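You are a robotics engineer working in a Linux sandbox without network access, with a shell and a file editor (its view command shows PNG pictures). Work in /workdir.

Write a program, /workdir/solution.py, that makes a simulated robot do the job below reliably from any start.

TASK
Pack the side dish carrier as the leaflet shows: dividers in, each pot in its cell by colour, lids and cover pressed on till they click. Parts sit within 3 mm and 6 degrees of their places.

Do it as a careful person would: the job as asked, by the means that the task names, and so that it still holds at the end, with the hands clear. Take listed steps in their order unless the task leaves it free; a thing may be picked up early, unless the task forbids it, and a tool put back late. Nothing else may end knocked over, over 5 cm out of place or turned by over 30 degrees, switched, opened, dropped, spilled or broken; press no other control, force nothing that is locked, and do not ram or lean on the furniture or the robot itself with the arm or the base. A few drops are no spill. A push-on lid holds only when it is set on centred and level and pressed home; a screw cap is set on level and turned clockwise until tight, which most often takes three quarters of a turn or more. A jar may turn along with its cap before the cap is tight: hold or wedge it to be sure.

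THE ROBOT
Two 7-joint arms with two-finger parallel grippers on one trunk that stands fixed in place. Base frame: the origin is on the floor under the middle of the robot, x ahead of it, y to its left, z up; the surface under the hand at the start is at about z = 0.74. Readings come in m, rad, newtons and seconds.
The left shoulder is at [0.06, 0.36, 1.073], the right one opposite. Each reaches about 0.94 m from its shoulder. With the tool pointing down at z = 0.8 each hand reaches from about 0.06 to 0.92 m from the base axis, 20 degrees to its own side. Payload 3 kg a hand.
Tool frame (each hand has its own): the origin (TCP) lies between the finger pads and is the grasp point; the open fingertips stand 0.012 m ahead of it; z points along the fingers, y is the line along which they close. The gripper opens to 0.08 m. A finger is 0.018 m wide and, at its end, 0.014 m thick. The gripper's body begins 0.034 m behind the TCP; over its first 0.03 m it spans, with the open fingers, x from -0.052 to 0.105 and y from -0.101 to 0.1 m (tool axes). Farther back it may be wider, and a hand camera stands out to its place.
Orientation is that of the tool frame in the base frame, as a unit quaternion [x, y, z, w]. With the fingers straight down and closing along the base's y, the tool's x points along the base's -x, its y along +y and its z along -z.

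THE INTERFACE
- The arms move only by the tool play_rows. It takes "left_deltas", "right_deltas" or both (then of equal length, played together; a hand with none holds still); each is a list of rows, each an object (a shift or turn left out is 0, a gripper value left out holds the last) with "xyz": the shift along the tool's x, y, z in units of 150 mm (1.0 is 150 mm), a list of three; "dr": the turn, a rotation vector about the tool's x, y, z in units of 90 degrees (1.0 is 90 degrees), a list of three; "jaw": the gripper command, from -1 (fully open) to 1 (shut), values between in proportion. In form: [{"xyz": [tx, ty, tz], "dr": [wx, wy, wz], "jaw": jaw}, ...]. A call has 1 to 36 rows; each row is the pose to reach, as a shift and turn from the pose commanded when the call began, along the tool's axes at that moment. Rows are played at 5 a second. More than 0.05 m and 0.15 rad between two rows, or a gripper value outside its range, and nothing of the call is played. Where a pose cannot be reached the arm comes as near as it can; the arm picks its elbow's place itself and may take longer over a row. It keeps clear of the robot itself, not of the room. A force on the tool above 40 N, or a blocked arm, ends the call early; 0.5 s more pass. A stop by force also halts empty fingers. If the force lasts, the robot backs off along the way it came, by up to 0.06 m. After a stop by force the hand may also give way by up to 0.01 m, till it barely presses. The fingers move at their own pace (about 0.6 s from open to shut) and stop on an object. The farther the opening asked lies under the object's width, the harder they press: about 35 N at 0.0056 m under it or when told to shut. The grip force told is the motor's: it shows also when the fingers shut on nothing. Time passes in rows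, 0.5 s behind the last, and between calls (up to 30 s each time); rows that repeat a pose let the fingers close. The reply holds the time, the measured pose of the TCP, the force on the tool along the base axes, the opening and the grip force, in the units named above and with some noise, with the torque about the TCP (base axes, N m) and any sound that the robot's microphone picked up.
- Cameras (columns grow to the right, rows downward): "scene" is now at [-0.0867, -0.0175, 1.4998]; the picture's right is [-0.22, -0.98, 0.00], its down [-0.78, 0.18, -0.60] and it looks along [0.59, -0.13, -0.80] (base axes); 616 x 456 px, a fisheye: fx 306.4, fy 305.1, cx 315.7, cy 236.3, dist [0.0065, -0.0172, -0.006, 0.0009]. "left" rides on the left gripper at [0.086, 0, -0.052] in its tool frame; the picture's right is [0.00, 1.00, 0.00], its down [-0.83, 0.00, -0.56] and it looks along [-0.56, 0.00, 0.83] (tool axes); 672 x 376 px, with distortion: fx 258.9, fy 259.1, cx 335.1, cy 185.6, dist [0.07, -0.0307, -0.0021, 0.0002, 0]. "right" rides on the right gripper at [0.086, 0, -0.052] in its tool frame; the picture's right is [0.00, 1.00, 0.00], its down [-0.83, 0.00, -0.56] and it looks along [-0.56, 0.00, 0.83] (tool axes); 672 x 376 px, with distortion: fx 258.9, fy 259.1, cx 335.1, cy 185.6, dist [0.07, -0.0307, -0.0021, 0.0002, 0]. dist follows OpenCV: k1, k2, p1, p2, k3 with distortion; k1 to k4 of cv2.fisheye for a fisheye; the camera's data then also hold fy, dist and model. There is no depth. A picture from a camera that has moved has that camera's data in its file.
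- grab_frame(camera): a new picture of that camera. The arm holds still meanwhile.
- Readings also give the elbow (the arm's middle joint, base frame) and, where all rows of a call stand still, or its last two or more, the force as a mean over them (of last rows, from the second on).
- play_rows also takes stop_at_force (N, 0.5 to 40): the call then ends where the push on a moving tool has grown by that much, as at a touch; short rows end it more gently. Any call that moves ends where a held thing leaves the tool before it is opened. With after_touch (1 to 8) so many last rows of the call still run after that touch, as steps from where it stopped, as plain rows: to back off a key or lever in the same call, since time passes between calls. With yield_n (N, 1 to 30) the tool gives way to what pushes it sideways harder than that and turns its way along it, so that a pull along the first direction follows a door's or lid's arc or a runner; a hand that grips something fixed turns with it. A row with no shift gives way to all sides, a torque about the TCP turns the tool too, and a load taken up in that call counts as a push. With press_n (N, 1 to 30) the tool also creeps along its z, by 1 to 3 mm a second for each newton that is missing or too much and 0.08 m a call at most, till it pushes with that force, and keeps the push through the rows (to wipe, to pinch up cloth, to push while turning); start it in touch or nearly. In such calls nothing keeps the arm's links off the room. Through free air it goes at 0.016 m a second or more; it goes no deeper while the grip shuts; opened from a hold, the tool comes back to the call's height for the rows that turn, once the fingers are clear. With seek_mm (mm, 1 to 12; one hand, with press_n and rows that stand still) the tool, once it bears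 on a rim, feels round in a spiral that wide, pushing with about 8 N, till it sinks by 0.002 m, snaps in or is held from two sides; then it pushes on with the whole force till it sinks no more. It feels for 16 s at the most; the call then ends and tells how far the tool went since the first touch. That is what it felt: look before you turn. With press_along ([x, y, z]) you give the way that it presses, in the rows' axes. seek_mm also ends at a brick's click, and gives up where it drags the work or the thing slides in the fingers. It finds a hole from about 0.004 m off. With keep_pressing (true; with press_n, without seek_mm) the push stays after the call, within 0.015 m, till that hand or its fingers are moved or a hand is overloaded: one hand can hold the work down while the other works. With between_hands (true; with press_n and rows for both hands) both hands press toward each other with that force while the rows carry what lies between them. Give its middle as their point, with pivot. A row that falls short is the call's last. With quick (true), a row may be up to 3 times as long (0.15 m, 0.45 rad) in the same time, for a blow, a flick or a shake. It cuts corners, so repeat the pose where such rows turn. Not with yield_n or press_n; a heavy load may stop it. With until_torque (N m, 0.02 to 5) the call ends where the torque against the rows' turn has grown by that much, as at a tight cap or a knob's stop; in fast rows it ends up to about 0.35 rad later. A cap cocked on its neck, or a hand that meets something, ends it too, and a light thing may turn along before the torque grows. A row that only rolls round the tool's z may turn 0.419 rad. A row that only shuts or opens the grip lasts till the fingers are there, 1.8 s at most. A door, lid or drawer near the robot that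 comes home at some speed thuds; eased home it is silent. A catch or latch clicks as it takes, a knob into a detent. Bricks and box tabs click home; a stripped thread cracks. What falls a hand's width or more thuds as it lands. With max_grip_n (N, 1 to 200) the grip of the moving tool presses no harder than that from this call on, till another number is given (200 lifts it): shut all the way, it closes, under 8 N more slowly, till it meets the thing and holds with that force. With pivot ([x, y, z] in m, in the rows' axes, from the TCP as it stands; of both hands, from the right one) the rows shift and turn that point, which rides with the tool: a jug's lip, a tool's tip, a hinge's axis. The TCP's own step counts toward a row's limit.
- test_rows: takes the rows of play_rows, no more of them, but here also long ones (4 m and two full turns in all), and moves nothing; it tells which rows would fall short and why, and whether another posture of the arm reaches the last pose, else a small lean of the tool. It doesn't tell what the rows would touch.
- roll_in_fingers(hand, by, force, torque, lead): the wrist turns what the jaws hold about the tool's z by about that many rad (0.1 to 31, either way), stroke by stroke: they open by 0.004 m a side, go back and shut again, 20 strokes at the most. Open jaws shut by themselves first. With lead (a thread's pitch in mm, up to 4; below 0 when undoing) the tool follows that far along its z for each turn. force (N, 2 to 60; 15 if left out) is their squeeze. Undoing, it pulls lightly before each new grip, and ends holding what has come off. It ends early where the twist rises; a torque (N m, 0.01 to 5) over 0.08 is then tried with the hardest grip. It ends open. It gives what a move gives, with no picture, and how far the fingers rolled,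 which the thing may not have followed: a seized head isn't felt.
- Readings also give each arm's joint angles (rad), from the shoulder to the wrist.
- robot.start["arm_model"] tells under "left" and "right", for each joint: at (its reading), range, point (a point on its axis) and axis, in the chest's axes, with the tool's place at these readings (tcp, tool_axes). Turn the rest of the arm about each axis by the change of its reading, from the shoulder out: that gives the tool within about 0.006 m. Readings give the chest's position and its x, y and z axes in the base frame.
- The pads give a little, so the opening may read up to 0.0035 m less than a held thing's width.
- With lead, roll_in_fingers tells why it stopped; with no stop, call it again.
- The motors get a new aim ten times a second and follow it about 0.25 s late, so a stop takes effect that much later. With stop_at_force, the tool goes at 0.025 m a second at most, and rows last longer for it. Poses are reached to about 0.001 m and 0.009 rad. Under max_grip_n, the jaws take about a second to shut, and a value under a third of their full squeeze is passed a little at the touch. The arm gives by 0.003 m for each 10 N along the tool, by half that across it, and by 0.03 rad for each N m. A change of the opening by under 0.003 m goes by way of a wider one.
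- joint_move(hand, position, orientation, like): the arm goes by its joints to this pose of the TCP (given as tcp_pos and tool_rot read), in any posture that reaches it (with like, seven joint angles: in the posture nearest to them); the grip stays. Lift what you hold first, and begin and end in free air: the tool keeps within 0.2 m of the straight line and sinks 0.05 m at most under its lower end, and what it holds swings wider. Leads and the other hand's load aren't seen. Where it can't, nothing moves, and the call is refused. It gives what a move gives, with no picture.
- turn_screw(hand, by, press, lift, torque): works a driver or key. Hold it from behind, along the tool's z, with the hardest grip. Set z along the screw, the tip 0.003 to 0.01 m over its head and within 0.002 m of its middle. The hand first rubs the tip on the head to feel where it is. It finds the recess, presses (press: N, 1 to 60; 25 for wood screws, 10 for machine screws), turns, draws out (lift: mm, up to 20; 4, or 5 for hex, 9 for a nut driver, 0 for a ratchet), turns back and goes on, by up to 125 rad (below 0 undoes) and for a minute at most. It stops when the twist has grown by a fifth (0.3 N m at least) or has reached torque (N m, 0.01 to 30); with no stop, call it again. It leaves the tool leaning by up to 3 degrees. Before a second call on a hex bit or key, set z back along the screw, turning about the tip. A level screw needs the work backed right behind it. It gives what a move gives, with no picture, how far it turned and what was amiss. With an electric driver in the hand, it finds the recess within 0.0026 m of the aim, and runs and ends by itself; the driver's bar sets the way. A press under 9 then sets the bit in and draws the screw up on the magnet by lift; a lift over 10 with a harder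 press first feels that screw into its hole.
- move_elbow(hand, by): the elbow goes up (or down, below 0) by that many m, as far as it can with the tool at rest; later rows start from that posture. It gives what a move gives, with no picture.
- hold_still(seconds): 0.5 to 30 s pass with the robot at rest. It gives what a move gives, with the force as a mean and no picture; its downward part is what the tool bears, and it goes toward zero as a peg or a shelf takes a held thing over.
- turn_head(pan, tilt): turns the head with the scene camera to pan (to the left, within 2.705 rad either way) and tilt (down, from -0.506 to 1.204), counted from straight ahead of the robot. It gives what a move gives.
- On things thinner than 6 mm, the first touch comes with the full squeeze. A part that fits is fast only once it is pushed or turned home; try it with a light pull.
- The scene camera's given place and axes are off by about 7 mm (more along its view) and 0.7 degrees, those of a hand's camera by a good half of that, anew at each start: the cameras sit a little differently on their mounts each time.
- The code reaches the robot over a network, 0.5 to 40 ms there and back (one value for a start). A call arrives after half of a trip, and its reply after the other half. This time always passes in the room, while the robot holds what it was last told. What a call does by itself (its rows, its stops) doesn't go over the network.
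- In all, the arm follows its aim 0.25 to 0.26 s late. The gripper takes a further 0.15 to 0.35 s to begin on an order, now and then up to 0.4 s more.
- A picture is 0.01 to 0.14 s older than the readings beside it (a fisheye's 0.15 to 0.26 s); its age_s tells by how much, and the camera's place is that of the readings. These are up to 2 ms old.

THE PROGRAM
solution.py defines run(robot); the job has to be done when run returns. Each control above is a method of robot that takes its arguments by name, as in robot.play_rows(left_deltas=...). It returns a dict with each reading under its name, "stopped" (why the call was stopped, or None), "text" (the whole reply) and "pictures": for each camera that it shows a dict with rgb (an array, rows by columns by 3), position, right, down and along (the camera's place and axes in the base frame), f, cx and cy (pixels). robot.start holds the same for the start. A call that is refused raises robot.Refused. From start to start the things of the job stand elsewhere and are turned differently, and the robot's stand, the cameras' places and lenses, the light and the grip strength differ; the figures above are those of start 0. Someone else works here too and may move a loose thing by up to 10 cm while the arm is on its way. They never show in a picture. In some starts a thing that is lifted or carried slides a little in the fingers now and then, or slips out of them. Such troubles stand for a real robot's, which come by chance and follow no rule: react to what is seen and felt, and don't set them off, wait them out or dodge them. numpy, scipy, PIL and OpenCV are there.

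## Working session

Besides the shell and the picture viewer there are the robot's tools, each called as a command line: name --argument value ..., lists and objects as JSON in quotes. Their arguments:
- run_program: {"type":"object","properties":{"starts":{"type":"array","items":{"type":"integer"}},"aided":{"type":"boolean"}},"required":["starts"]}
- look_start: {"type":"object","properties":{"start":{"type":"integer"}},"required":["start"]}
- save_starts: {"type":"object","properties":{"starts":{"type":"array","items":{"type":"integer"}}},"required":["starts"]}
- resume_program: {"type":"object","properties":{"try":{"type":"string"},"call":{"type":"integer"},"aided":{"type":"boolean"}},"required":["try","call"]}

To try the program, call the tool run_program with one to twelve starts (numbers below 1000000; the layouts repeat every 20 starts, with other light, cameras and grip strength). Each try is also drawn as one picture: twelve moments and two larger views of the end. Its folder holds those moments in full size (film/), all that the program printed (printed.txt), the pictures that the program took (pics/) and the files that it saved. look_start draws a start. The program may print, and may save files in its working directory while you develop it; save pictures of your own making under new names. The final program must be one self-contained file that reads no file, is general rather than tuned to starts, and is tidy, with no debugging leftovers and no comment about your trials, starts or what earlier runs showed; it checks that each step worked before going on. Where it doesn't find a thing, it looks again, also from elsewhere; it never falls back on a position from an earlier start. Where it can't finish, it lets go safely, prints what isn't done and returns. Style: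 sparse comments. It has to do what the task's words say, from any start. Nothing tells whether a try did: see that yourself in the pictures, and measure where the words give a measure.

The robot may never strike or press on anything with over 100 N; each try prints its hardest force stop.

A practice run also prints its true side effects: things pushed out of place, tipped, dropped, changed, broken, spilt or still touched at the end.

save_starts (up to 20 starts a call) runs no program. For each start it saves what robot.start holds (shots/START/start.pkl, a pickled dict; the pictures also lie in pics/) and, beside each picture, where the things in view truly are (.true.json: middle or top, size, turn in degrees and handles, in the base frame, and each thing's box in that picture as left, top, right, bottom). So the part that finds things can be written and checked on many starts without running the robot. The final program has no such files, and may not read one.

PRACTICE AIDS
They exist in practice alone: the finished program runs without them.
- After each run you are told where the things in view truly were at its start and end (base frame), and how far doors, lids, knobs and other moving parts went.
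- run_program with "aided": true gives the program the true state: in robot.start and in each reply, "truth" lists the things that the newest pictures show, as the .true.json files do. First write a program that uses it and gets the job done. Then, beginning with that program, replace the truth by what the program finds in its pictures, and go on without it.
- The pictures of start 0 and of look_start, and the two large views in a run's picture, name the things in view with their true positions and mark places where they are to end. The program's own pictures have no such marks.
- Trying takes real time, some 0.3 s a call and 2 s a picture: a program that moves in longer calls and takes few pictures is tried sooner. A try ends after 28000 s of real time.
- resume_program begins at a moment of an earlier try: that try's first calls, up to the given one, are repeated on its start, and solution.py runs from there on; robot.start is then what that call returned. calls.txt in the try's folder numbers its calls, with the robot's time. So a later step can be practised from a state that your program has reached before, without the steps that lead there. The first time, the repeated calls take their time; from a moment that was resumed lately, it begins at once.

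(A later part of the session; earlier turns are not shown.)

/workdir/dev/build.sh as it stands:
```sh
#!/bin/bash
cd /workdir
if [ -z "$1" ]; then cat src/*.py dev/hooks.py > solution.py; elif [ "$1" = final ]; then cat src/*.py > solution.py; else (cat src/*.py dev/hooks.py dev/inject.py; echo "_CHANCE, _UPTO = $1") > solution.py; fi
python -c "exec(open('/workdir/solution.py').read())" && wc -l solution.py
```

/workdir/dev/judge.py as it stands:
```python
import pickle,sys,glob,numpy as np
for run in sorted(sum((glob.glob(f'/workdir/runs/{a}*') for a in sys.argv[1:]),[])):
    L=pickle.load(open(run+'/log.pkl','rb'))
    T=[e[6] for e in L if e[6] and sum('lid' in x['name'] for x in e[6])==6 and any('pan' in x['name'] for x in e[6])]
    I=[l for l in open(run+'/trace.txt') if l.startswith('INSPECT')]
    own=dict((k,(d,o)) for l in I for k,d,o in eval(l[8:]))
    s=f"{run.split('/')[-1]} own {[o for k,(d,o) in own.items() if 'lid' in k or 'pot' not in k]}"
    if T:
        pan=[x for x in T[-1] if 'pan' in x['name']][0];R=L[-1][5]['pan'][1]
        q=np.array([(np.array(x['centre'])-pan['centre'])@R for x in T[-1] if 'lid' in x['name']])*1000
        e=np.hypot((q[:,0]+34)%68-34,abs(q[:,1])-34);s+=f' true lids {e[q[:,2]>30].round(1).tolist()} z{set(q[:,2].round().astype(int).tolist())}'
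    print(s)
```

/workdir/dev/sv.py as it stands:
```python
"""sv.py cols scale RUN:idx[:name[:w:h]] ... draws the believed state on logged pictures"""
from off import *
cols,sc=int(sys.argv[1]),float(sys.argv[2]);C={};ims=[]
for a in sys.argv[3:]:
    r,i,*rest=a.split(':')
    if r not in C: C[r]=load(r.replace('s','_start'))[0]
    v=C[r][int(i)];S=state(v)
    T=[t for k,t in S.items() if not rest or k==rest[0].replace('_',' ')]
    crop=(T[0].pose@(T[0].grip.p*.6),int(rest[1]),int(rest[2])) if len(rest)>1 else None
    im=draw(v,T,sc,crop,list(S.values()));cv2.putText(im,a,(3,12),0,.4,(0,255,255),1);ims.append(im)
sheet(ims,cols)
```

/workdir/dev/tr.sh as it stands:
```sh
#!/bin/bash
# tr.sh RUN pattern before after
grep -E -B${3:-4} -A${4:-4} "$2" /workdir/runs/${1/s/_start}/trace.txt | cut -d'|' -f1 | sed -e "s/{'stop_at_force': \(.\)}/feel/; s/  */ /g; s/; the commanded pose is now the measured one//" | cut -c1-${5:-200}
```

run_program --starts '[21,24,27,30]'

```text
start 21: the program ran to its end; ended at 526 s after 335 calls; force stops 0; side effects: none; picture: runs/012_start21/film.png
truly, at the start (base frame, m): carrier pan middle [0.461, -0.165, 0.753], turned -95.0 degrees; long divider middle [0.659, -0.142, 0.762], turned -90.0 degrees; short divider middle [0.599, -0.141, 0.762], turned -90.0 degrees; short divider middle [0.629, -0.141, 0.762], turned -90.0 degrees; kimchi pot middle [0.325, 0.239, 0.763], turned -126.0 degrees; spinach pot middle [0.516, 0.037, 0.763], turned -118.0 degrees; pickled radish pot middle [0.468, 0.201, 0.763], turned -127.0 degrees; black bean pot middle [0.365, 0.141, 0.763], turned -78.0 degrees; bean sprout pot middle [0.636, 0.174, 0.763], turned -118.0 degrees; seaweed pot middle [0.382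, 0.041, 0.763], turned 150.0 degrees; pot lid middle [0.277, -0.033, 0.751], turned -3.0 degrees; pot lid middle [0.311, -0.161, 0.751], turned 58.0 degrees; pot lid middle [0.303, -0.28, 0.751], turned -107.0 degrees; pot lid middle [0.373, -0.388, 0.751], turned 74.0 degrees; pot lid middle [0.485, -0.34, 0.751], turned 41.0 degrees; pot lid middle [0.626, -0.333, 0.751], turned 172.0 degrees
truly, at the end (base frame, m): carrier pan middle [0.461, -0.165, 0.753], turned -95.0 degrees; carrier cover middle [0.461, -0.165, 0.798], turned 85.0 degrees; brown carton back bottom flap middle [0.556, 0.675, 0.751], turned to 0.0 degrees (shut 90.0, open 0.0); red tape gun middle [0.658, 0.457, 0.769], turned 6.0 degrees; brown carton back wall middle [0.65, 0.675, 0.751], turned to 178.0 degrees (shut 90.0, open 0.0); brown carton front bottom flap middle [0.556, 0.825, 0.742], turned to 0.0 degrees (shut 90.0, open 0.0); brown carton back top flap middle [0.744, 0.675, 0.751], turned to 0.0 degrees (shut 90.0, open 0.0); brown carton left bottom flap middle [0.56, 0.86, 0.748], turned to 0.0 degrees (shut 90.0, open 0.0)
truly, parts that move: brown carton back bottom flap turns from 90 (shut) to 0 (open) degrees: 0 at the start, 0 to 0 on the way, 0 at the end; brown carton back wall turns from 90 (shut) to 0 (open) degrees: 178 at the start, 178 to 178 on the way, 178 at the end; brown carton front bottom flap turns from 90 (shut) to 0 (open) degrees: 0 at the start, 0 to 0 on the way, 0 at the end; brown carton back top flap turns from 90 (shut) to 0 (open) degrees: 0 at the start, 0 to 0 on the way, 0 at the end; brown carton left bottom flap turns from 90 (shut) to 0 (open) degrees: 0 at the start, 0 to 0 on the way, 0 at the end
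Trying again: the green pot is not between the fingers.
Trying again: the blue pot has left the fingers.
The carrier is packed.

start 24: the program ran to its end; ended at 493 s after 316 calls; force stops 0; side effects: none; picture: runs/012_start24/film.png
truly, at the start (base frame, m): carrier pan middle [0.455, 0.03, 0.753], turned -90.0 degrees; long divider middle [0.644, 0.051, 0.762], turned -78.0 degrees; short divider middle [0.585, 0.038, 0.762], turned -78.0 degrees; short divider middle [0.614, 0.044, 0.762], turned -78.0 degrees; kimchi pot middle [0.318, 0.348, 0.763], turned 81.0 degrees; spinach pot middle [0.561, 0.273, 0.763], turned 16.0 degrees; pickled radish pot middle [0.453, 0.298, 0.763], turned -62.0 degrees; black bean pot middle [0.351, 0.224, 0.763], turned 158.0 degrees; bean sprout pot middle [0.456, 0.42, 0.763], turned 73.0 degrees; seaweed pot middle [0.458, 0.205, 0.763], turned -57.0 degrees; pot lid middle [0.313, 0.114, 0.751], turned -179.0 degrees; pot lid middle [0.328, 0.036, 0.751], turned 98.0 degrees; pot lid middle [0.317, -0.064, 0.751], turned -85.0 degrees; pot lid middle [0.311, -0.16, 0.751], turned 74.0 degrees; pot lid middle [0.419, -0.157, 0.751], turned 80.0 degrees; pot lid middle [0.625, -0.098, 0.751], turned -98.0 degrees
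truly, at the end (base frame, m): carrier pan middle [0.455, 0.03, 0.753], turned -90.0 degrees; carrier cover middle [0.455, 0.03, 0.798], turned 90.0 degrees; bed plate middle [0.595, -0.755, 0.768], turned -90.0 degrees; red tape gun middle [0.658, 0.657, 0.769], turned 6.0 degrees; ribbed plate rest middle [0.635, -0.755, 0.748], turned -90.0 degrees; filling collar middle [0.745, -0.615, 0.749], turned -90.0 degrees; cross beam middle [0.685, -0.755, 0.768], turned -90.0 degrees
Trying again: the lid of the black pot has left the fingers.
The carrier is packed.

start 27: the program ran to its end; ended at 472 s after 300 calls; force stops 0; side effects: none; picture: runs/012_start27/film.png
truly, at the start (base frame, m): carrier pan middle [0.608, -0.137, 0.753], turned -92.0 degrees; long divider middle [0.804, -0.134, 0.762], turned -86.0 degrees; short divider middle [0.745, -0.139, 0.762], turned -86.0 degrees; short divider middle [0.774, -0.137, 0.762], turned -86.0 degrees; kimchi pot middle [0.499, 0.229, 0.763], turned 132.0 degrees; spinach pot middle [0.728, 0.021, 0.763], turned -91.0 degrees; pickled radish pot middle [0.589, 0.158, 0.763], turned -78.0 degrees; black bean pot middle [0.533, 0.045, 0.763], turned 95.0 degrees; bean sprout pot middle [0.763, 0.143, 0.763], turned 2.0 degrees; seaweed pot middle [0.631, 0.03, 0.763], turned -94.0 degrees; pot lid middle [0.457, -0.067, 0.751], turned 164.0 degrees; pot lid middle [0.464, -0.164, 0.751], turned 101.0 degrees; pot lid middle [0.454, -0.26, 0.751], turned 100.0 degrees; pot lid middle [0.52, -0.369, 0.751], turned 116.0 degrees; pot lid middle [0.626, -0.38, 0.751], turned 67.0 degrees; pot lid middle [0.745, -0.326, 0.751], turned -92.0 degrees
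truly, at the end (base frame, m): carrier pan middle [0.608, -0.137, 0.753], turned -92.0 degrees; carrier cover middle [0.608, -0.137, 0.798], turned -92.0 degrees; brown carton back bottom flap middle [0.706, 0.675, 0.751], turned to 0.0 degrees (shut 90.0, open 0.0)
truly, parts that move: brown carton back bottom flap turns from 90 (shut) to 0 (open) degrees: 0 at the start, 0 to 0 on the way, 0 at the end
The yellow pot sits 5 mm off in the fingers.
The carrier is packed.

start 30: the program ran to its end; ended at 527 s after 333 calls; force stops 0; side effects: none; picture: runs/012_start30/film.png
truly, at the start (base frame, m): carrier pan middle [0.611, -0.132, 0.753], turned -86.0 degrees; long divider middle [0.788, -0.126, 0.762], turned -87.0 degrees; short divider middle [0.728, -0.129, 0.762], turned -87.0 degrees; short divider middle [0.758, -0.127, 0.762], turned -87.0 degrees; kimchi pot middle [0.455, 0.122, 0.763], turned -87.0 degrees; spinach pot middle [0.754, 0.086, 0.763], turned -95.0 degrees; pickled radish pot middle [0.573, 0.214, 0.763], turned -96.0 degrees; black bean pot middle [0.54, 0.069, 0.763], turned -60.0 degrees; bean sprout pot middle [0.745, 0.273, 0.763], turned -87.0 degrees; seaweed pot middle [0.66, 0.068, 0.763], turned -172.0 degrees; pot lid middle [0.459, -0.026, 0.751], turned 78.0 degrees; pot lid middle [0.445, -0.106, 0.751], turned 89.0 degrees; pot lid middle [0.451, -0.251, 0.751], turned 107.0 degrees; pot lid middle [0.534, -0.303, 0.751], turned 87.0 degrees; pot lid middle [0.623, -0.299, 0.751], turned 74.0 degrees; pot lid middle [0.709, -0.296, 0.751], turned 90.0 degrees
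truly, at the end (base frame, m): carrier pan middle [0.611, -0.132, 0.753], turned -86.0 degrees; carrier cover middle [0.611, -0.132, 0.798], turned 94.0 degrees; brown carton right bottom flap middle [0.71, 0.69, 0.744], turned to -0.0 degrees (shut 90.0, open 0.0); brown carton back bottom flap middle [0.706, 0.725, 0.751], turned to 0.0 degrees (shut 90.0, open 0.0)
truly, parts that move: brown carton right bottom flap turns from 90 (shut) to 0 (open) degrees: -0 at the start, -0 to -0 on the way, -0 at the end; brown carton back bottom flap turns from 90 (shut) to 0 (open) degrees: 0 at the start, 0 to 0 on the way, 0 at the end
Trying again: the green pot has left the fingers.
Trying again: the lid of the black pot is not between the fingers.
The carrier is packed.
```

```bash
cd /workdir/dev; cp ../solution.py /workdir/dev/fallback_012.py; python judge.py 012; for s in 21 24 30; do ./tr.sh 012s$s 'left the tool' 0 24 170 | grep -v "^ #" ; done; ./tr.sh 012s27 'PRINT The yellow' 0 8 170
```

```text
012_start21 own [0.6, 1.2, 2.1, 0.7, 0.8, 0.3, 1.3, 0.6, 1.4, 1.1]
012_start24 own [1.4, 1.2, 1.0, 0.1, 0.9, 1.0, 1.3, 0.5, 1.0, 1.1]
012_start27 own [0.5, 0.7, 0.7, 1.1, 1.2, 0.7, 1.0, 0.4, 0.7, 0.7]
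012_start30 own [1.2, 0.8, 1.2, 0.6, 1.4, 0.8, 1.0, 1.3, 0.4, 1.2]
PRINT Trying again: the blue pot has left the fingers.
detect blue pot True 0.33->0.79 at [0.3816 0.0413 0.74 ] y-0.000 moved 14.9 0s
track pan None 0.99->1.00 fit 1.00 [0.7 0.3 0. ] [ 0 0 -1] at [ 0.461 -0.1645 0.74 ] y1.482 moved 1.0 0s
track red pot None 0.80->0.70 fit 0.67 [ 0.1 -0.6 -0. ] [0 0 0] at [ 0.5004 -0.1005 0.744 ] y-1.659 moved 0.5 0s
INSPECT [('red pot', True, 0.9)]
track pan None 0.96->0.96 fit 0.96 [-0.2 -0.6 0. ] [ 0 0 -3] at [ 0.4608 -0.1651 0.74 ] y1.480 moved 0.9 0s
track green pot None 0.63->0.70 fit 0.70 [-0.8 -0.2 -0. ] [0 0 0] at [ 0.4946 -0.1671 0.744 ] y-1.662 moved 0.8 0s
INSPECT [('green pot', True, 1.1)]
track pan None 0.92->0.99 fit 0.99 [-0. -0.7 0. ] [0 0 2] at [ 0.4607 -0.1657 0.74 ] y1.482 moved 0.9 0s
track yellow pot None 0.80->0.97 fit 0.97 [ 0.3 0.6 -0. ] [0 0 0] at [ 0.488 -0.2356 0.744 ] y-1.660 moved 0.6 0s
PRINT Trying again: the green pot has left the fingers.
detect green pot False 0.07->0.07 at [0.7337 0.0427 0.8037] y-0.592 moved 0.0 1s
FALLEN green pot True pics [37, 38, 39] s 0.89 at [0.755 0.0876 0.7625] 3s
track pan None 1.00->1.00 fit 1.00 [ 0.4 -0.2 0. ] [0 0 0] at [ 0.6112 -0.1319 0.74 ] y1.647 moved 0.4 0s
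track red pot None 0.82->0.85 fit 0.85 [ 0.1 -0.1 -0. ] [0 0 0] at [ 0.6398 -0.0617 0.744 ] y-1.495 moved 0.1 0s
INSPECT [('red pot', True, 0.2)]
PLAN green pot left cost 1.0 [ 0. 0. 48.7] [ 0. -0.2 0. ] open 0.080 makeshift False yaw 1.05 0s
track green pot None 0.94->0.94 fit 0.94 [ 0.2 -0.1 0. ] [0 0 0] at [0.7555 0.0874 0.7395] y-0.678 moved 0.2 0s
gone? green pot False sight 1.00 share 0.84
PRINT The yellow pot sits 5 mm off in the fingers.
check_grip yellow pot False 0.19->0.85 fit 0.85 [ 2.2 0. -2.7] [ 0 80 0] at [ 0.6378 -0.207 0.7893] y0.752 moved 4.9 0s
 #128 t221.6 r n3 [ 0.6379 -0.2081 0.8348] y0.75 e[0.1 0.1 0. ] [-2 3 -2] F[-0.1, -0.4, -0.7] w0.0503 
 #129 t224.6 r n12 [ 0.6383 -0.2076 0.7969] y0.75 e[0.5 0.6 7.1] [-3 3 1] F[-0.8, -0.3, -1.1] w0.0503 feel TOUCH 
 #130 t225.9 r n2 [ 0.6378 -0.2075 0.7968] y0.75 e[-0.5 0.1 -0.1] [-2 3 1] F[-0.1, -0.6, -0.1] w0.0603 
 #131 t227.2 r n4 [ 0.6382 -0.2079 0.827 ] y0.75 e[ 0.2 -0.4 0.2] [-2 3 1] F[-1.0, -0.1, -0.6] w0.0603 
 #132 t228.9 r n6 [ 0.6293 -0.1668 0.9394] y0.75 e[-0.3 -0.3 0.2] [ 3 1 -5] F[0.1, 0.1, 0.1] w0.0804 
 #133 picture 42 right
track pan None 1.00->1.00 fit 1.00 [-0.1 -0.1 0. ] [0 0 0] at [ 0.6076 -0.1378 0.74 ] y1.536 moved 0.1 0s
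```

View /workdir/runs/012_start24/film.png

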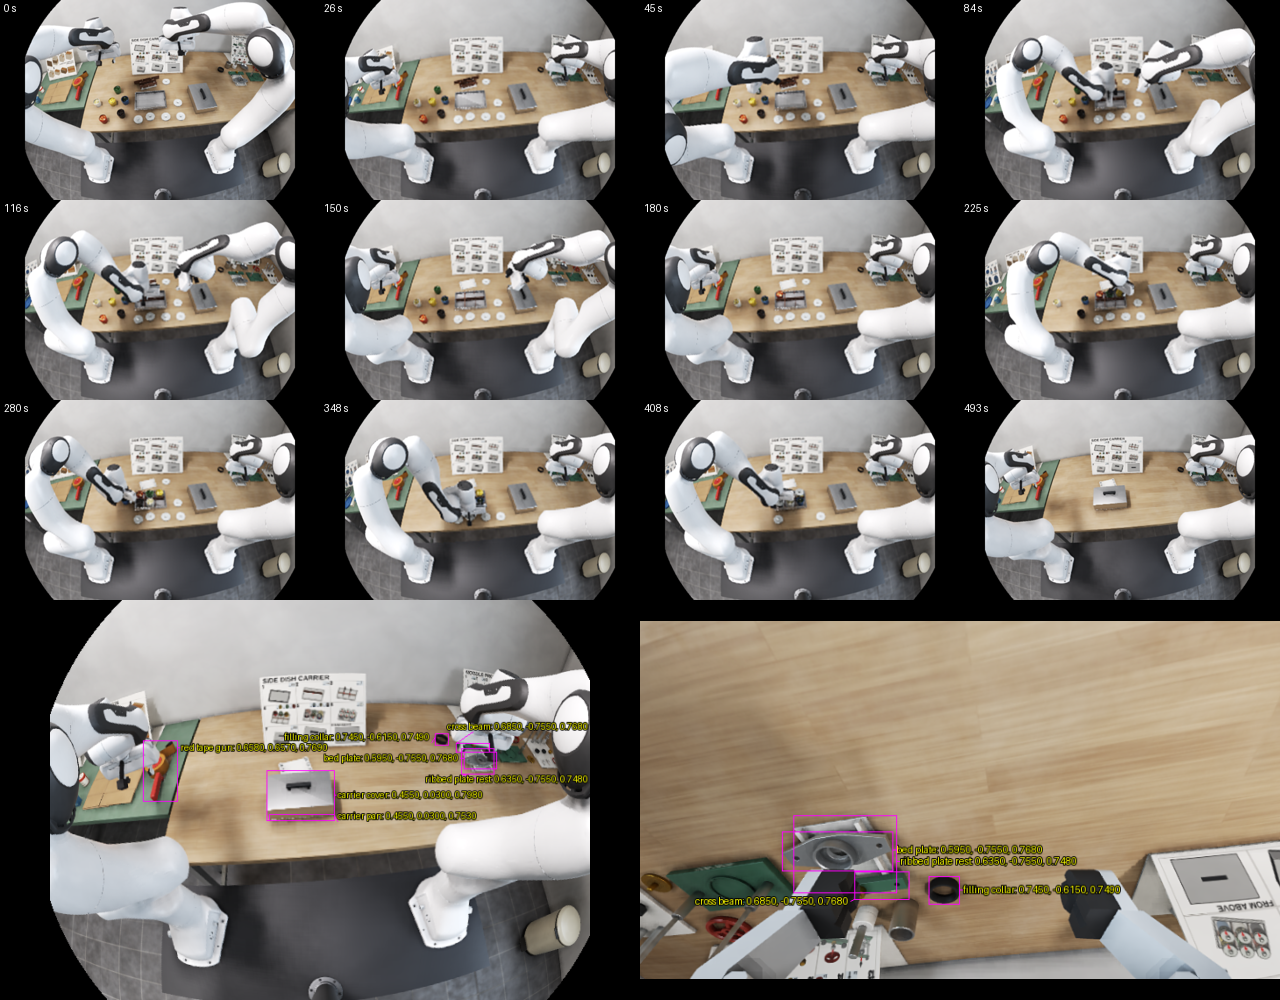

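```bash
cd /workdir/dev && ./tr.sh 012s24 'has left the fingers' 4 12 170; ./build.sh "{'Divider': 1.0}, 3"
```

```text
 #230 picture 68 left
gone? lid of the black pot False sight 0.62 share 0.93
 #231 t370.3 l n3 [ 0.318 -0.0646 0.7631] y-0.26 e[ 0.3 -0.3 -0.2] [ 2 2 -3] F[-0.3, 0.3, 0.2] w0.0147 {'max_grip_n': 30} 
 #232 t371.6 l n4 [ 0.3186 -0.0638 0.7785] y-0.26 e[0.8 0.6 0.2] [ 2 2 -3] F[-0.8, 0.3, 0.4] w0.0 
PRINT Trying again: the lid of the black pot has left the fingers.
 #233 t373.0 l n2 [ 0.3186 -0.0639 0.7785] y-0.26 e[0.6 0.4 0.2] [ 2 2 -3] F[-0.5, 0.2, 0.4] w0.0446 
 #234 t374.3 l n4 [ 0.3175 -0.0643 0.8081] y-0.26 e[-0.6 -0.1 -0.3] [ 2 1 -3] F[-0.4, -0.2, -0.3] w0.0446 
 #235 t376.0 l n6 [ 0.2613 -0.0631 0.9558] y-0.02 e[ 0.8 -0.9 1.2] [1 0 0] F[-0.4, -0.4, 0.6] w0.0796 
 #236 picture 69 left
 #237 t379.2 l n13 [ 0.3153 -0.0066 0.9542] y-1.52 e[-0. -0.5 -0.4] [-1 -2 -1] F[0.4, -0.2, 0.2] w0.0796 
 #238 picture 70 left
 #239 t382.4 l n13 [ 0.3747 -0.0555 0.9548] y-3.02 e[-0.5 1.3 0.2] [-2 4 6] F[-0.2, 0.2, -0.9] w0.0796 
 #240 picture 71 left
detect lid of the black pot True 0.10->1.00 at [ 0.3195 -0.0653 0.74 ] y-0.000 moved 15.6 0s
 #241 t384.3 l n5 [0.4289 0.0617 0.9394] y-2.82 e[-1. 0.3 0.2] [ 2 5 -4] F[0.2, -0.7, -0.2] w0.0796 
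 #242 picture 72 left
track pan None 1.00->1.00 fit 1.00 [0.6 0. 0. ] [ 0 0 -3] at [0.4555 0.0302 0.74 ] y1.571 moved 1.0 0s
1536 solution.py
```

run_program --starts '[2,3,5,8]' --aided true

```text
start 2: the program ran to its end; ended at 303 s after 152 calls; force stops 0; side effects: none; picture: runs/013_start2/film.png
truly, at the start (base frame, m): carrier pan middle [0.554, 0.046, 0.753], turned -95.0 degrees; long divider middle [0.754, 0.036, 0.762], turned -69.0 degrees; short divider middle [0.698, 0.015, 0.762], turned -69.0 degrees; short divider middle [0.726, 0.025, 0.762], turned -69.0 degrees; kimchi pot middle [0.412, 0.336, 0.763], turned 58.0 degrees; spinach pot middle [0.751, 0.191, 0.763], turned -177.0 degrees; pickled radish pot middle [0.557, 0.328, 0.763], turned 65.0 degrees; black bean pot middle [0.434, 0.218, 0.763], turned -48.0 degrees; bean sprout pot middle [0.674, 0.346, 0.763], turned -69.0 degrees; seaweed pot middle [0.549, 0.236, 0.763], turned 0.0 degrees; pot lid middle [0.413, 0.129, 0.751], turned 91.0 degrees; pot lid middle [0.415, 0.023, 0.751], turned 20.0 degrees; pot lid middle [0.412, -0.064, 0.751], turned 93.0 degrees; pot lid middle [0.425, -0.158, 0.751], turned 15.0 degrees; pot lid middle [0.535, -0.168, 0.751], turned 117.0 degrees; pot lid middle [0.679, -0.168, 0.751], turned 170.0 degrees
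truly, at the end (base frame, m): carrier pan middle [0.554, 0.046, 0.753], turned -95.0 degrees; long divider middle [0.588, 0.043, 0.745], turned -86.0 degrees; short divider middle [0.556, 0.079, 0.763], turned 175.0 degrees; short divider middle [0.551, 0.011, 0.763], turned -5.0 degrees; kimchi pot middle [0.412, 0.336, 0.763], turned 58.0 degrees; spinach pot middle [0.751, 0.191, 0.763], turned -177.0 degrees; pickled radish pot middle [0.557, 0.328, 0.763], turned 65.0 degrees; black bean pot middle [0.434, 0.218, 0.763], turned -48.0 degrees; bean sprout pot middle [0.674, 0.346, 0.763], turned -69.0 degrees; seaweed pot middle [0.549, 0.236, 0.763], turned 0.0 degrees; pot lid middle [0.413, 0.129, 0.751], turned 91.0 degrees; pot lid middle [0.415, 0.023, 0.751], turned 20.0 degrees; pot lid middle [0.412, -0.064, 0.751], turned 93.0 degrees; pot lid middle [0.425, -0.158, 0.751], turned 15.0 degrees; pot lid middle [0.535, -0.168, 0.751], turned 117.0 degrees; pot lid middle [0.679, -0.168, 0.751], turned 170.0 degrees
Trying again: the long divider has left the fingers.
SKIP long divider the long divider is nowhere to be seen
Trying again: the left short divider has left the fingers.
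The left short divider sits 4 mm off in the fingers.
Trying again: the right short divider has left the fingers.
The carrier is packed.

start 3: the program ran to its end; ended at 347 s after 171 calls; force stops 0; side effects: none; picture: runs/013_start3/film.png
truly, at the start (base frame, m): carrier pan middle [0.451, -0.023, 0.753], turned -83.0 degrees; long divider middle [0.648, -0.082, 0.762], turned -98.0 degrees; short divider middle [0.589, -0.074, 0.762], turned -98.0 degrees; short divider middle [0.618, -0.078, 0.762], turned -98.0 degrees; kimchi pot middle [0.332, 0.334, 0.763], turned 111.0 degrees; spinach pot middle [0.627, 0.169, 0.763], turned 20.0 degrees; pickled radish pot middle [0.434, 0.326, 0.763], turned 20.0 degrees; black bean pot middle [0.384, 0.196, 0.763], turned 22.0 degrees; bean sprout pot middle [0.626, 0.315, 0.763], turned -25.0 degrees; seaweed pot middle [0.508, 0.223, 0.763], turned -1.0 degrees; pot lid middle [0.311, 0.061, 0.751], turned 93.0 degrees; pot lid middle [0.298, -0.021, 0.751], turned 102.0 degrees; pot lid middle [0.3, -0.154, 0.751], turned 102.0 degrees; pot lid middle [0.381, -0.195, 0.751], turned 92.0 degrees; pot lid middle [0.471, -0.204, 0.751], turned 88.0 degrees; pot lid middle [0.57, -0.192, 0.751], turned -170.0 degrees
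truly, at the end (base frame, m): carrier pan middle [0.447, -0.022, 0.753], turned -85.0 degrees; long divider middle [0.564, -0.058, 0.745], turned -106.0 degrees; short divider middle [0.55, -0.049, 0.746], turned -83.0 degrees; short divider middle [0.458, -0.056, 0.772], turned 7.0 degrees; kimchi pot middle [0.332, 0.334, 0.763], turned 111.0 degrees; spinach pot middle [0.627, 0.169, 0.763], turned 20.0 degrees; pickled radish pot middle [0.434, 0.326, 0.763], turned 20.0 degrees; black bean pot middle [0.384, 0.196, 0.763], turned 22.0 degrees; bean sprout pot middle [0.626, 0.315, 0.763], turned -25.0 degrees; seaweed pot middle [0.508, 0.223, 0.763], turned -1.0 degrees; pot lid middle [0.311, 0.061, 0.751], turned 93.0 degrees; pot lid middle [0.298, -0.021, 0.751], turned 102.0 degrees; pot lid middle [0.3, -0.154, 0.751], turned 102.0 degrees; pot lid middle [0.381, -0.195, 0.751], turned 92.0 degrees; pot lid middle [0.471, -0.204, 0.751], turned 88.0 degrees; pot lid middle [0.57, -0.192, 0.751], turned -170.0 degrees
Trying again: the long divider has left the fingers.
Trying again: the fingers shut to 4 mm on the long divider.
SKIP long divider no hand can take the long divider to its place
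Trying again: the left short divider has left the fingers.
SKIP left short divider no hand can take the left short divider to its place
Trying again: the right short divider has left the fingers.
Trying again: the right short divider is not where it was.
SKIP right short divider the right short divider is nowhere to be seen
The carrier is packed.

start 5: the program ran to its end; ended at 260 s after 145 calls; force stops 0; side effects: none; picture: runs/013_start5/film.png
truly, at the start (base frame, m): carrier pan middle [0.555, -0.07, 0.753], turned -90.0 degrees; long divider middle [0.72, -0.004, 0.762], turned -93.0 degrees; short divider middle [0.66, -0.001, 0.762], turned -93.0 degrees; short divider middle [0.69, -0.002, 0.762], turned -93.0 degrees; kimchi pot middle [0.463, 0.27, 0.763], turned -51.0 degrees; spinach pot middle [0.642, 0.117, 0.763], turned -137.0 degrees; pickled radish pot middle [0.553, 0.223, 0.763], turned -88.0 degrees; black bean pot middle [0.477, 0.162, 0.763], turned -75.0 degrees; bean sprout pot middle [0.65, 0.248, 0.763], turned -76.0 degrees; seaweed pot middle [0.561, 0.079, 0.763], turned 90.0 degrees; pot lid middle [0.42, 0.014, 0.751], turned 47.0 degrees; pot lid middle [0.394, -0.079, 0.751], turned -95.0 degrees; pot lid middle [0.428, -0.167, 0.751], turned -3.0 degrees; pot lid middle [0.44, -0.314, 0.751], turned 112.0 degrees; pot lid middle [0.565, -0.3, 0.751], turned 2.0 degrees; pot lid middle [0.667, -0.238, 0.751], turned -100.0 degrees
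truly, at the end (base frame, m): carrier pan middle [0.555, -0.07, 0.753], turned -90.0 degrees; long divider middle [0.555, -0.07, 0.761], turned -90.0 degrees; short divider middle [0.554, -0.036, 0.761], turned 0.0 degrees; short divider middle [0.555, -0.103, 0.761], turned 0.0 degrees; kimchi pot middle [0.463, 0.27, 0.763], turned -51.0 degrees; spinach pot middle [0.642, 0.117, 0.763], turned -137.0 degrees; pickled radish pot middle [0.553, 0.223, 0.763], turned -88.0 degrees; black bean pot middle [0.477, 0.162, 0.763], turned -75.0 degrees; bean sprout pot middle [0.65, 0.248, 0.763], turned -76.0 degrees; seaweed pot middle [0.561, 0.079, 0.763], turned 90.0 degrees; pot lid middle [0.42, 0.014, 0.751], turned 47.0 degrees; pot lid middle [0.394, -0.079, 0.751], turned -95.0 degrees; pot lid middle [0.428, -0.167, 0.751], turned -3.0 degrees; pot lid middle [0.44, -0.314, 0.751], turned 112.0 degrees; pot lid middle [0.565, -0.3, 0.751], turned 2.0 degrees; pot lid middle [0.667, -0.238, 0.751], turned -100.0 degrees
Trying again: the long divider has left the fingers.
Trying again: the left short divider has left the fingers.
Trying again: the right short divider has left the fingers.
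The carrier is packed.

start 8: the program ran to its end; ended at 220 s after 109 calls; force stops 0; side effects: none; picture: runs/013_start8/film.png
truly, at the start (base frame, m): carrier pan middle [0.505, -0.02, 0.753], turned -90.0 degrees; long divider middle [0.687, -0.03, 0.762], turned -89.0 degrees; short divider middle [0.627, -0.031, 0.762], turned -89.0 degrees; short divider middle [0.657, -0.031, 0.762], turned -89.0 degrees; kimchi pot middle [0.345, 0.214, 0.763], turned -169.0 degrees; spinach pot middle [0.658, 0.15, 0.763], turned 0.0 degrees; pickled radish pot middle [0.631, 0.231, 0.763], turned 119.0 degrees; black bean pot middle [0.421, 0.151, 0.763], turned -174.0 degrees; bean sprout pot middle [0.631, 0.362, 0.763], turned -20.0 degrees; seaweed pot middle [0.53, 0.211, 0.763], turned 146.0 degrees; pot lid middle [0.324, 0.088, 0.751], turned 67.0 degrees; pot lid middle [0.355, -0.009, 0.751], turned 113.0 degrees; pot lid middle [0.352, -0.147, 0.751], turned 81.0 degrees; pot lid middle [0.439, -0.196, 0.751], turned 83.0 degrees; pot lid middle [0.549, -0.196, 0.751], turned 93.0 degrees; pot lid middle [0.694, -0.198, 0.751], turned -82.0 degrees
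truly, at the end (base frame, m): carrier pan middle [0.505, -0.02, 0.753], turned -90.0 degrees; long divider middle [0.648, -0.029, 0.758], turned -89.0 degrees; short divider middle [0.635, -0.031, 0.762], turned -89.0 degrees; short divider middle [0.668, -0.031, 0.762], turned -89.0 degrees; kimchi pot middle [0.345, 0.214, 0.763], turned -169.0 degrees; spinach pot middle [0.658, 0.15, 0.763], turned 0.0 degrees; pickled radish pot middle [0.631, 0.231, 0.763], turned 119.0 degrees; black bean pot middle [0.421, 0.151, 0.763], turned -174.0 degrees; bean sprout pot middle [0.631, 0.362, 0.763], turned -20.0 degrees; seaweed pot middle [0.53, 0.211, 0.763], turned 146.0 degrees; pot lid middle [0.324, 0.088, 0.751], turned 67.0 degrees; pot lid middle [0.355, -0.009, 0.751], turned 113.0 degrees; pot lid middle [0.352, -0.147, 0.751], turned 81.0 degrees; pot lid middle [0.439, -0.196, 0.751], turned 83.0 degrees; pot lid middle [0.549, -0.196, 0.751], turned 93.0 degrees; pot lid middle [0.694, -0.198, 0.751], turned -82.0 degrees
Trying again: the long divider has left the fingers.
Trying again: the fingers shut to 8 mm on the long divider.
SKIP long divider no hand can take the long divider to its place
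The left short divider has moved.
The left short divider has moved.
Trying again: the fingers shut to 0 mm on the left short divider.
SKIP left short divider no hand can take the left short divider to its place
Trying again: the right short divider has left the fingers.
SKIP right short divider no hand can take the right short divider to its place
The carrier is packed.
```

```bash
cd /workdir/dev && for s in 5 2 3 8; do echo == $s; ./tr.sh 013s$s 'INJECT|FALLEN|PLAN.*True|PRINT|no reach' 0 0 170 | grep -v '^--' | grep -v 'has left the\|packed' | sed 's/ divider//' | uniq -w 8; done
```

```text
== 5
INJECT long row 10 [ 0.5578 -0.0687 0.8232]
FALLEN long True pics [15, 16, 17] s 0.94 at [ 0.5599 -0.0622 0.7727] err[-0.1 -0.2 0.7] tilt 7/7 2s
INJECT left short row 14 [ 0.5844 -0.0336 0.825 ]
FALLEN left short True pics [24, 25, 26] s 0.57 at [ 0.6949 -0.0007 0.7622] err[3.9 1.3 0.2] tilt 14/0 2s
INJECT right short row 2 [ 0.6896 -0.0199 0.8222]
== 2
INJECT long row 9 [0.6004 0.0612 0.8243]
FALLEN long False pics [15, 16, 17] s 0.05 at [0.5542 0.0453 0.8085] err[-32.8 2.3 55.5] tilt 0/72 2s
PRINT SKIP long the long divider is nowhere to be seen
INJECT left short row 2 [0.6912 0.0318 0.8548]
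FALLEN left short False pics [26, 27, 28] s 0.05 at [0.6907 0.0177 0.8586] err[-6.3 1.7 96.6] tilt 0/0 2s
PRINT The left short sits 4 mm off in the fingers.
INJECT right short row 3 [0.7263 0.0257 0.8699]
== 3
INJECT long row 7 [ 0.5502 -0.0528 0.8239]
FALLEN long True pics [15, 16, 17] s 0.98 at [ 0.5469 -0.0588 0.7448] err[-0.1 0.2 0.8] tilt 93/94 2s
PLAN long right cost 9.9 [87.5 13. 17. ] [-0. 2.22 2.22] open 0.052 makeshift True yaw 3.14 0s
PRINT Trying again: the fingers shut to 4 mm on the long.
FALLEN long True pics [21, 22, 23] s 0.99 at [ 0.5629 -0.0572 0.7451] err[-0.1 -0.2 1.1] tilt 104/100 2s
PRINT SKIP long no hand can take the long divider to its place
INJECT left short row 5 [ 0.5555 -0.0576 0.8118]
FALLEN left short True pics [26, 27, 28] s 0.82 at [ 0.5504 -0.0491 0.7459] err[ 0.4 -0.1 -0.1] tilt 100/97 2s
PRINT SKIP left short no hand can take the left short divider to its place
INJECT right short row 10 [ 0.5002 -0.0627 0.8192]
FALLEN right short True pics [31, 32, 33] s 0.65 at [ 0.4981 -0.0439 0.7638] err[0.1 0.1 0.8] tilt 103/99 2s
PLAN right short right cost 11.7 [35.3 15.3 17. ] [ 0.31 -2.06 -2.06] open 0.052 makeshift True yaw 3.14 0s
PRINT Trying again: the right short is not where it was.
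FALLEN right short True pics [38, 39, 40] s 0.63 at [ 0.573 -0.0249 0.7425] err[23. 24.1 -3.5] tilt 82/97 2s
PRINT SKIP right short the right short divider is nowhere to be seen
== 8
INJECT long row 5 [0.639 0.0266 0.8242]
FALLEN long True pics [15, 16, 17] s 0.85 at [ 0.6355 -0.0274 0.7599] err[-1.5 -0.4 1.9] tilt 42/43 2s
PRINT Trying again: the fingers shut to 8 mm on the long.
FALLEN long True pics [21, 22, 23] s 0.86 at [ 0.6475 -0.0275 0.7575] err[ 0.5 0.5 -0.5] tilt 44/43 2s
PRINT SKIP long no hand can take the long divider to its place
PRINT The left short has moved.
PRINT Trying again: the fingers shut to 0 mm on the left short.
FALLEN left short True pics [28, 29, 30] s 0.83 at [ 0.6346 -0.0325 0.7631] err[ 0.6 -1.5 1.1] tilt 171/9 2s
PRINT SKIP left short no hand can take the left short divider to its place
INJECT right short row 3 [ 0.6703 -0.0312 0.828 ]
FALLEN right short True pics [33, 34, 35] s 0.74 at [ 0.6378 -0.0304 0.7636] err[2.8 0.6 1.6] tilt 159/9 2s
PRINT SKIP right short no hand can take the right short divider to its place
```

```bash
cd /workdir/dev && python sv.py 3 1.5 013s2:16:long_divider:290:220 013s3:16:long_divider:290:220 013s3:22:long_divider:290:220 013s8:16:long_divider:290:220 013s8:22:long_divider:290:220 013s5:25:left_short_divider:290:220; ./tr.sh 013s3 'shut to 4 mm' 5 0 170;  ./tr.sh 013s3 'PLAN right short.*True' 0 30 170 | cut -c1-150
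```

```text
 #55 t115.3 l n2 [0.4211 0.5195 1.001 ] y0.20 e[ 1.1 -0.5 1. ] [2 0 2] F[-0.5, -0.5, -0.8] w0.0796 
PLAN long divider right cost 9.9 [87.5 13. 17. ] [-0. 2.22 2.22] open 0.052 makeshift True yaw 3.14 0s
 #57 t119.1 r n16 [ 0.5597 -0.1438 0.8099] y1.72 e[0.7 0.7 0.5] [ 3 1 -2] F[0.2, -0.5, 0.2] w0.0519 
 #58 t122.6 r n14 [ 0.5615 -0.1455 0.7603] y1.72 e[ 1.2 -0.4 4.9] [ 2 -1 -2] F[-0.3, -0.1, -0.9] w0.0519 feel TOUCH 
 #59 t124.3 r n3 [ 0.5617 -0.1456 0.7606] y1.72 e[ 0.2 -0.1 0.3] [ 3 1 -7] F[2.7, -0.4, -0.1] w0.0041 {'max_grip_n': 30} 
PRINT Trying again: the fingers shut to 4 mm on the long divider.
PLAN right short divider right cost 11.7 [35.3 15.3 17. ] [ 0.31 -2.06 -2.06] open 0.052 makeshift True yaw 3.14 0s
 #110 t224.2 r n18 [ 0.4613 -0.05 0.8181] y0.51 e[ 0.5 0.1 -0.2] [ 3 0 -1] F[-0.1, -1.2, 0.2] w0.052 
 #111 t227.5 r n14 [ 0.4636 -0.0621 0.7662] y0.51 e[-0.9 -0. 0.4] [3 0 1] F[-0.2, -0.3, -0.1] w0.052 feel 
 #112 t229.1 r n3 [ 0.4636 -0.0621 0.7662] y0.51 e[-0.6 -0. 0.3] [3 0 1] F[0.3, -0.3, 0.1] w0.0324 {'max_grip_n': 30} 
 #113 t230.4 r n4 [ 0.4644 -0.0628 0.7817] y0.51 e[ 0.4 -0.7 0.7] [3 0 1] F[0.5, -1.2, -0.4] w0.0324 
 #114 t233.1 r n11 [0.4632 0.0041 0.9298] y0.00 e[ 0.3 0.7 -0.8] [2 1 2] F[0.0, 0.0, -1.2] w0.0324 
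 #115 t237.8 l n21 [0.5284 0.1858 1.0126] y-2.52 e[-0.1 1.2 -1.1] [4 2 0] F[-0.3, 0.0, -0.1] w0.0497 
 #116 t239.6 l n6 [0.5522 0.1084 1.0169] y-3.14 e[-0.9 0.2 0.2] [ 2 3 -2] F[0.1, -0.2, -0.7] w0.0497 
 #117 t241.5 l n7 [0.5542 0.0421 0.9502] y-3.14 e[1.1 0.9 0.8] [ 2 1 -1] F[-0.3, 0.0, 1.1] w0.0497 
 #118 t243.4 l n7 [0.553 0.0237 0.9318] y-3.14 e[-0.2 0.2 0.1] [ 2 1 -1] F[0.0, -0.4, 0.3] w0.0497 feel 
 #119 t245.1 l n3 [0.553 0.0237 0.9318] y-3.13 e[-0.1 0.1 0.1] [12 5 2] F[-0.3, -0.7, -0.8] w0.0025 {'max_grip_n': 30} 
 #120 t246.4 r n2 [0.4632 0.0041 0.9301] y0.00 e[ 0.2 0.4 -0.1] [ 2 -1 1] F[-0.2, 0.3, 0.8] w0.0597 
 #121 t247.9 r n5 [ 0.4997 -0.0779 1.0109] y0.00 e[ 1.1 -0.7 -0.3] [-1 -1 1] F[-0.5, 0.4, 0.2] w0.0597 
 #122 t250.9 r n12 [ 0.4192 -0.5215 1.002 ] y-0.20 e[-0.8 -1.5 2. ] [ 2 -2 4] F[0.1, 0.7, 0.4] w0.0597 
 #123 t253.0 l n8 [0.5533 0.0243 0.9315] y-3.13 e[ 0.2 0.7 -0.2] [ 2 -2 4] F[-0.4, 0.7, -0.5] w0.0023 
 #124 t256.5 r n15 [ 0.4409 -0.262 0.9317] y1.50 e[-0.4 1.8 -1.9] [1 1 3] F[-0.1, -0.5, 0.3] w0.0797 
 #125 t261.3 l n21 [ 0.4268 -0.051 0.8407] y-0.37 e[ 0.4 -1. 0.2] [ 4 -1 0] F[0.0, -0.1, -0.1] w0.0023 
 #126 t262.8 l n5 [ 0.4037 -0.0634 0.824 ] y0.12 e[-0. -0.2 -0.2] [ 2 -2 -3] F[-0.4, -0.8, 0.1] w0.0023 
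 #127 picture 34 left
 #128 picture 35 right
gone? pan False sight 1.43 share 0.50
check_grip right short divider True 0.71->0.71 fit 0.80 [-0. -0. 1.] [ 0 11 0] at [ 0.4561 -0.0569 0.7919] y0.122 moved 0.0 err[-1. 0.1 0.9] tilt 0/0 
 #129 t264.1 l n3 [ 0.4038 -0.0632 0.8157] y0.12 e[ 0.1 0. -0.5] [ 2 -2 -3] F[0.3, -0.5, 0.2] w0.0023 
 #130 t266.4 l n12 [ 0.4038 -0.0642 0.7917] y0.12 e[ 0.1 -1. 20.5] [ 4 -4 -3] F[-0.3, 0.1, -0.1] w0.0023 feel TOUCH 
 #131 t268.9 l n10 [ 0.4042 -0.0636 0.7775] y0.13 e[ 0.4 0.6 -14.2] [ 2 -34 2] F[-1.2, 1.5, 10.4] w0.0023 {'press_n': 10, 'yield_n': 3} 
 #132 t270.6 l n2 [ 0.4043 -0.0634 0.7776] y0.13 e[0.1 0.2 0.1] [2 0 4] F[0.2, -0.3, -0.3] w0.0124 
 #133 t271.9 l n4 [ 0.4051 -0.0637 0.8037] y0.13 e[ 0.8 -0.3 -3.9] [1 0 2] F[0.0, 0.4, -0.8] w0.0124 
 #134 t273.7 l n6 [ 0.4621 -0.0373 0.9325] y0.13 e[-0.1 1.4 1. ] [-1 1 -3] F[0.6, -0.7, -0.8] w0.0798 
 #135 picture 36 left
 #136 picture 37 right
track pan None 0.32->0.81 fit 0.81 [-4.9 1.4 0. ] [ 0 0 -35] at [ 0.4469 -0.0216 0.74 ] y1.661 moved 9.5 err[-0.1 0.4 0. ] tilt 0/0 1s
```

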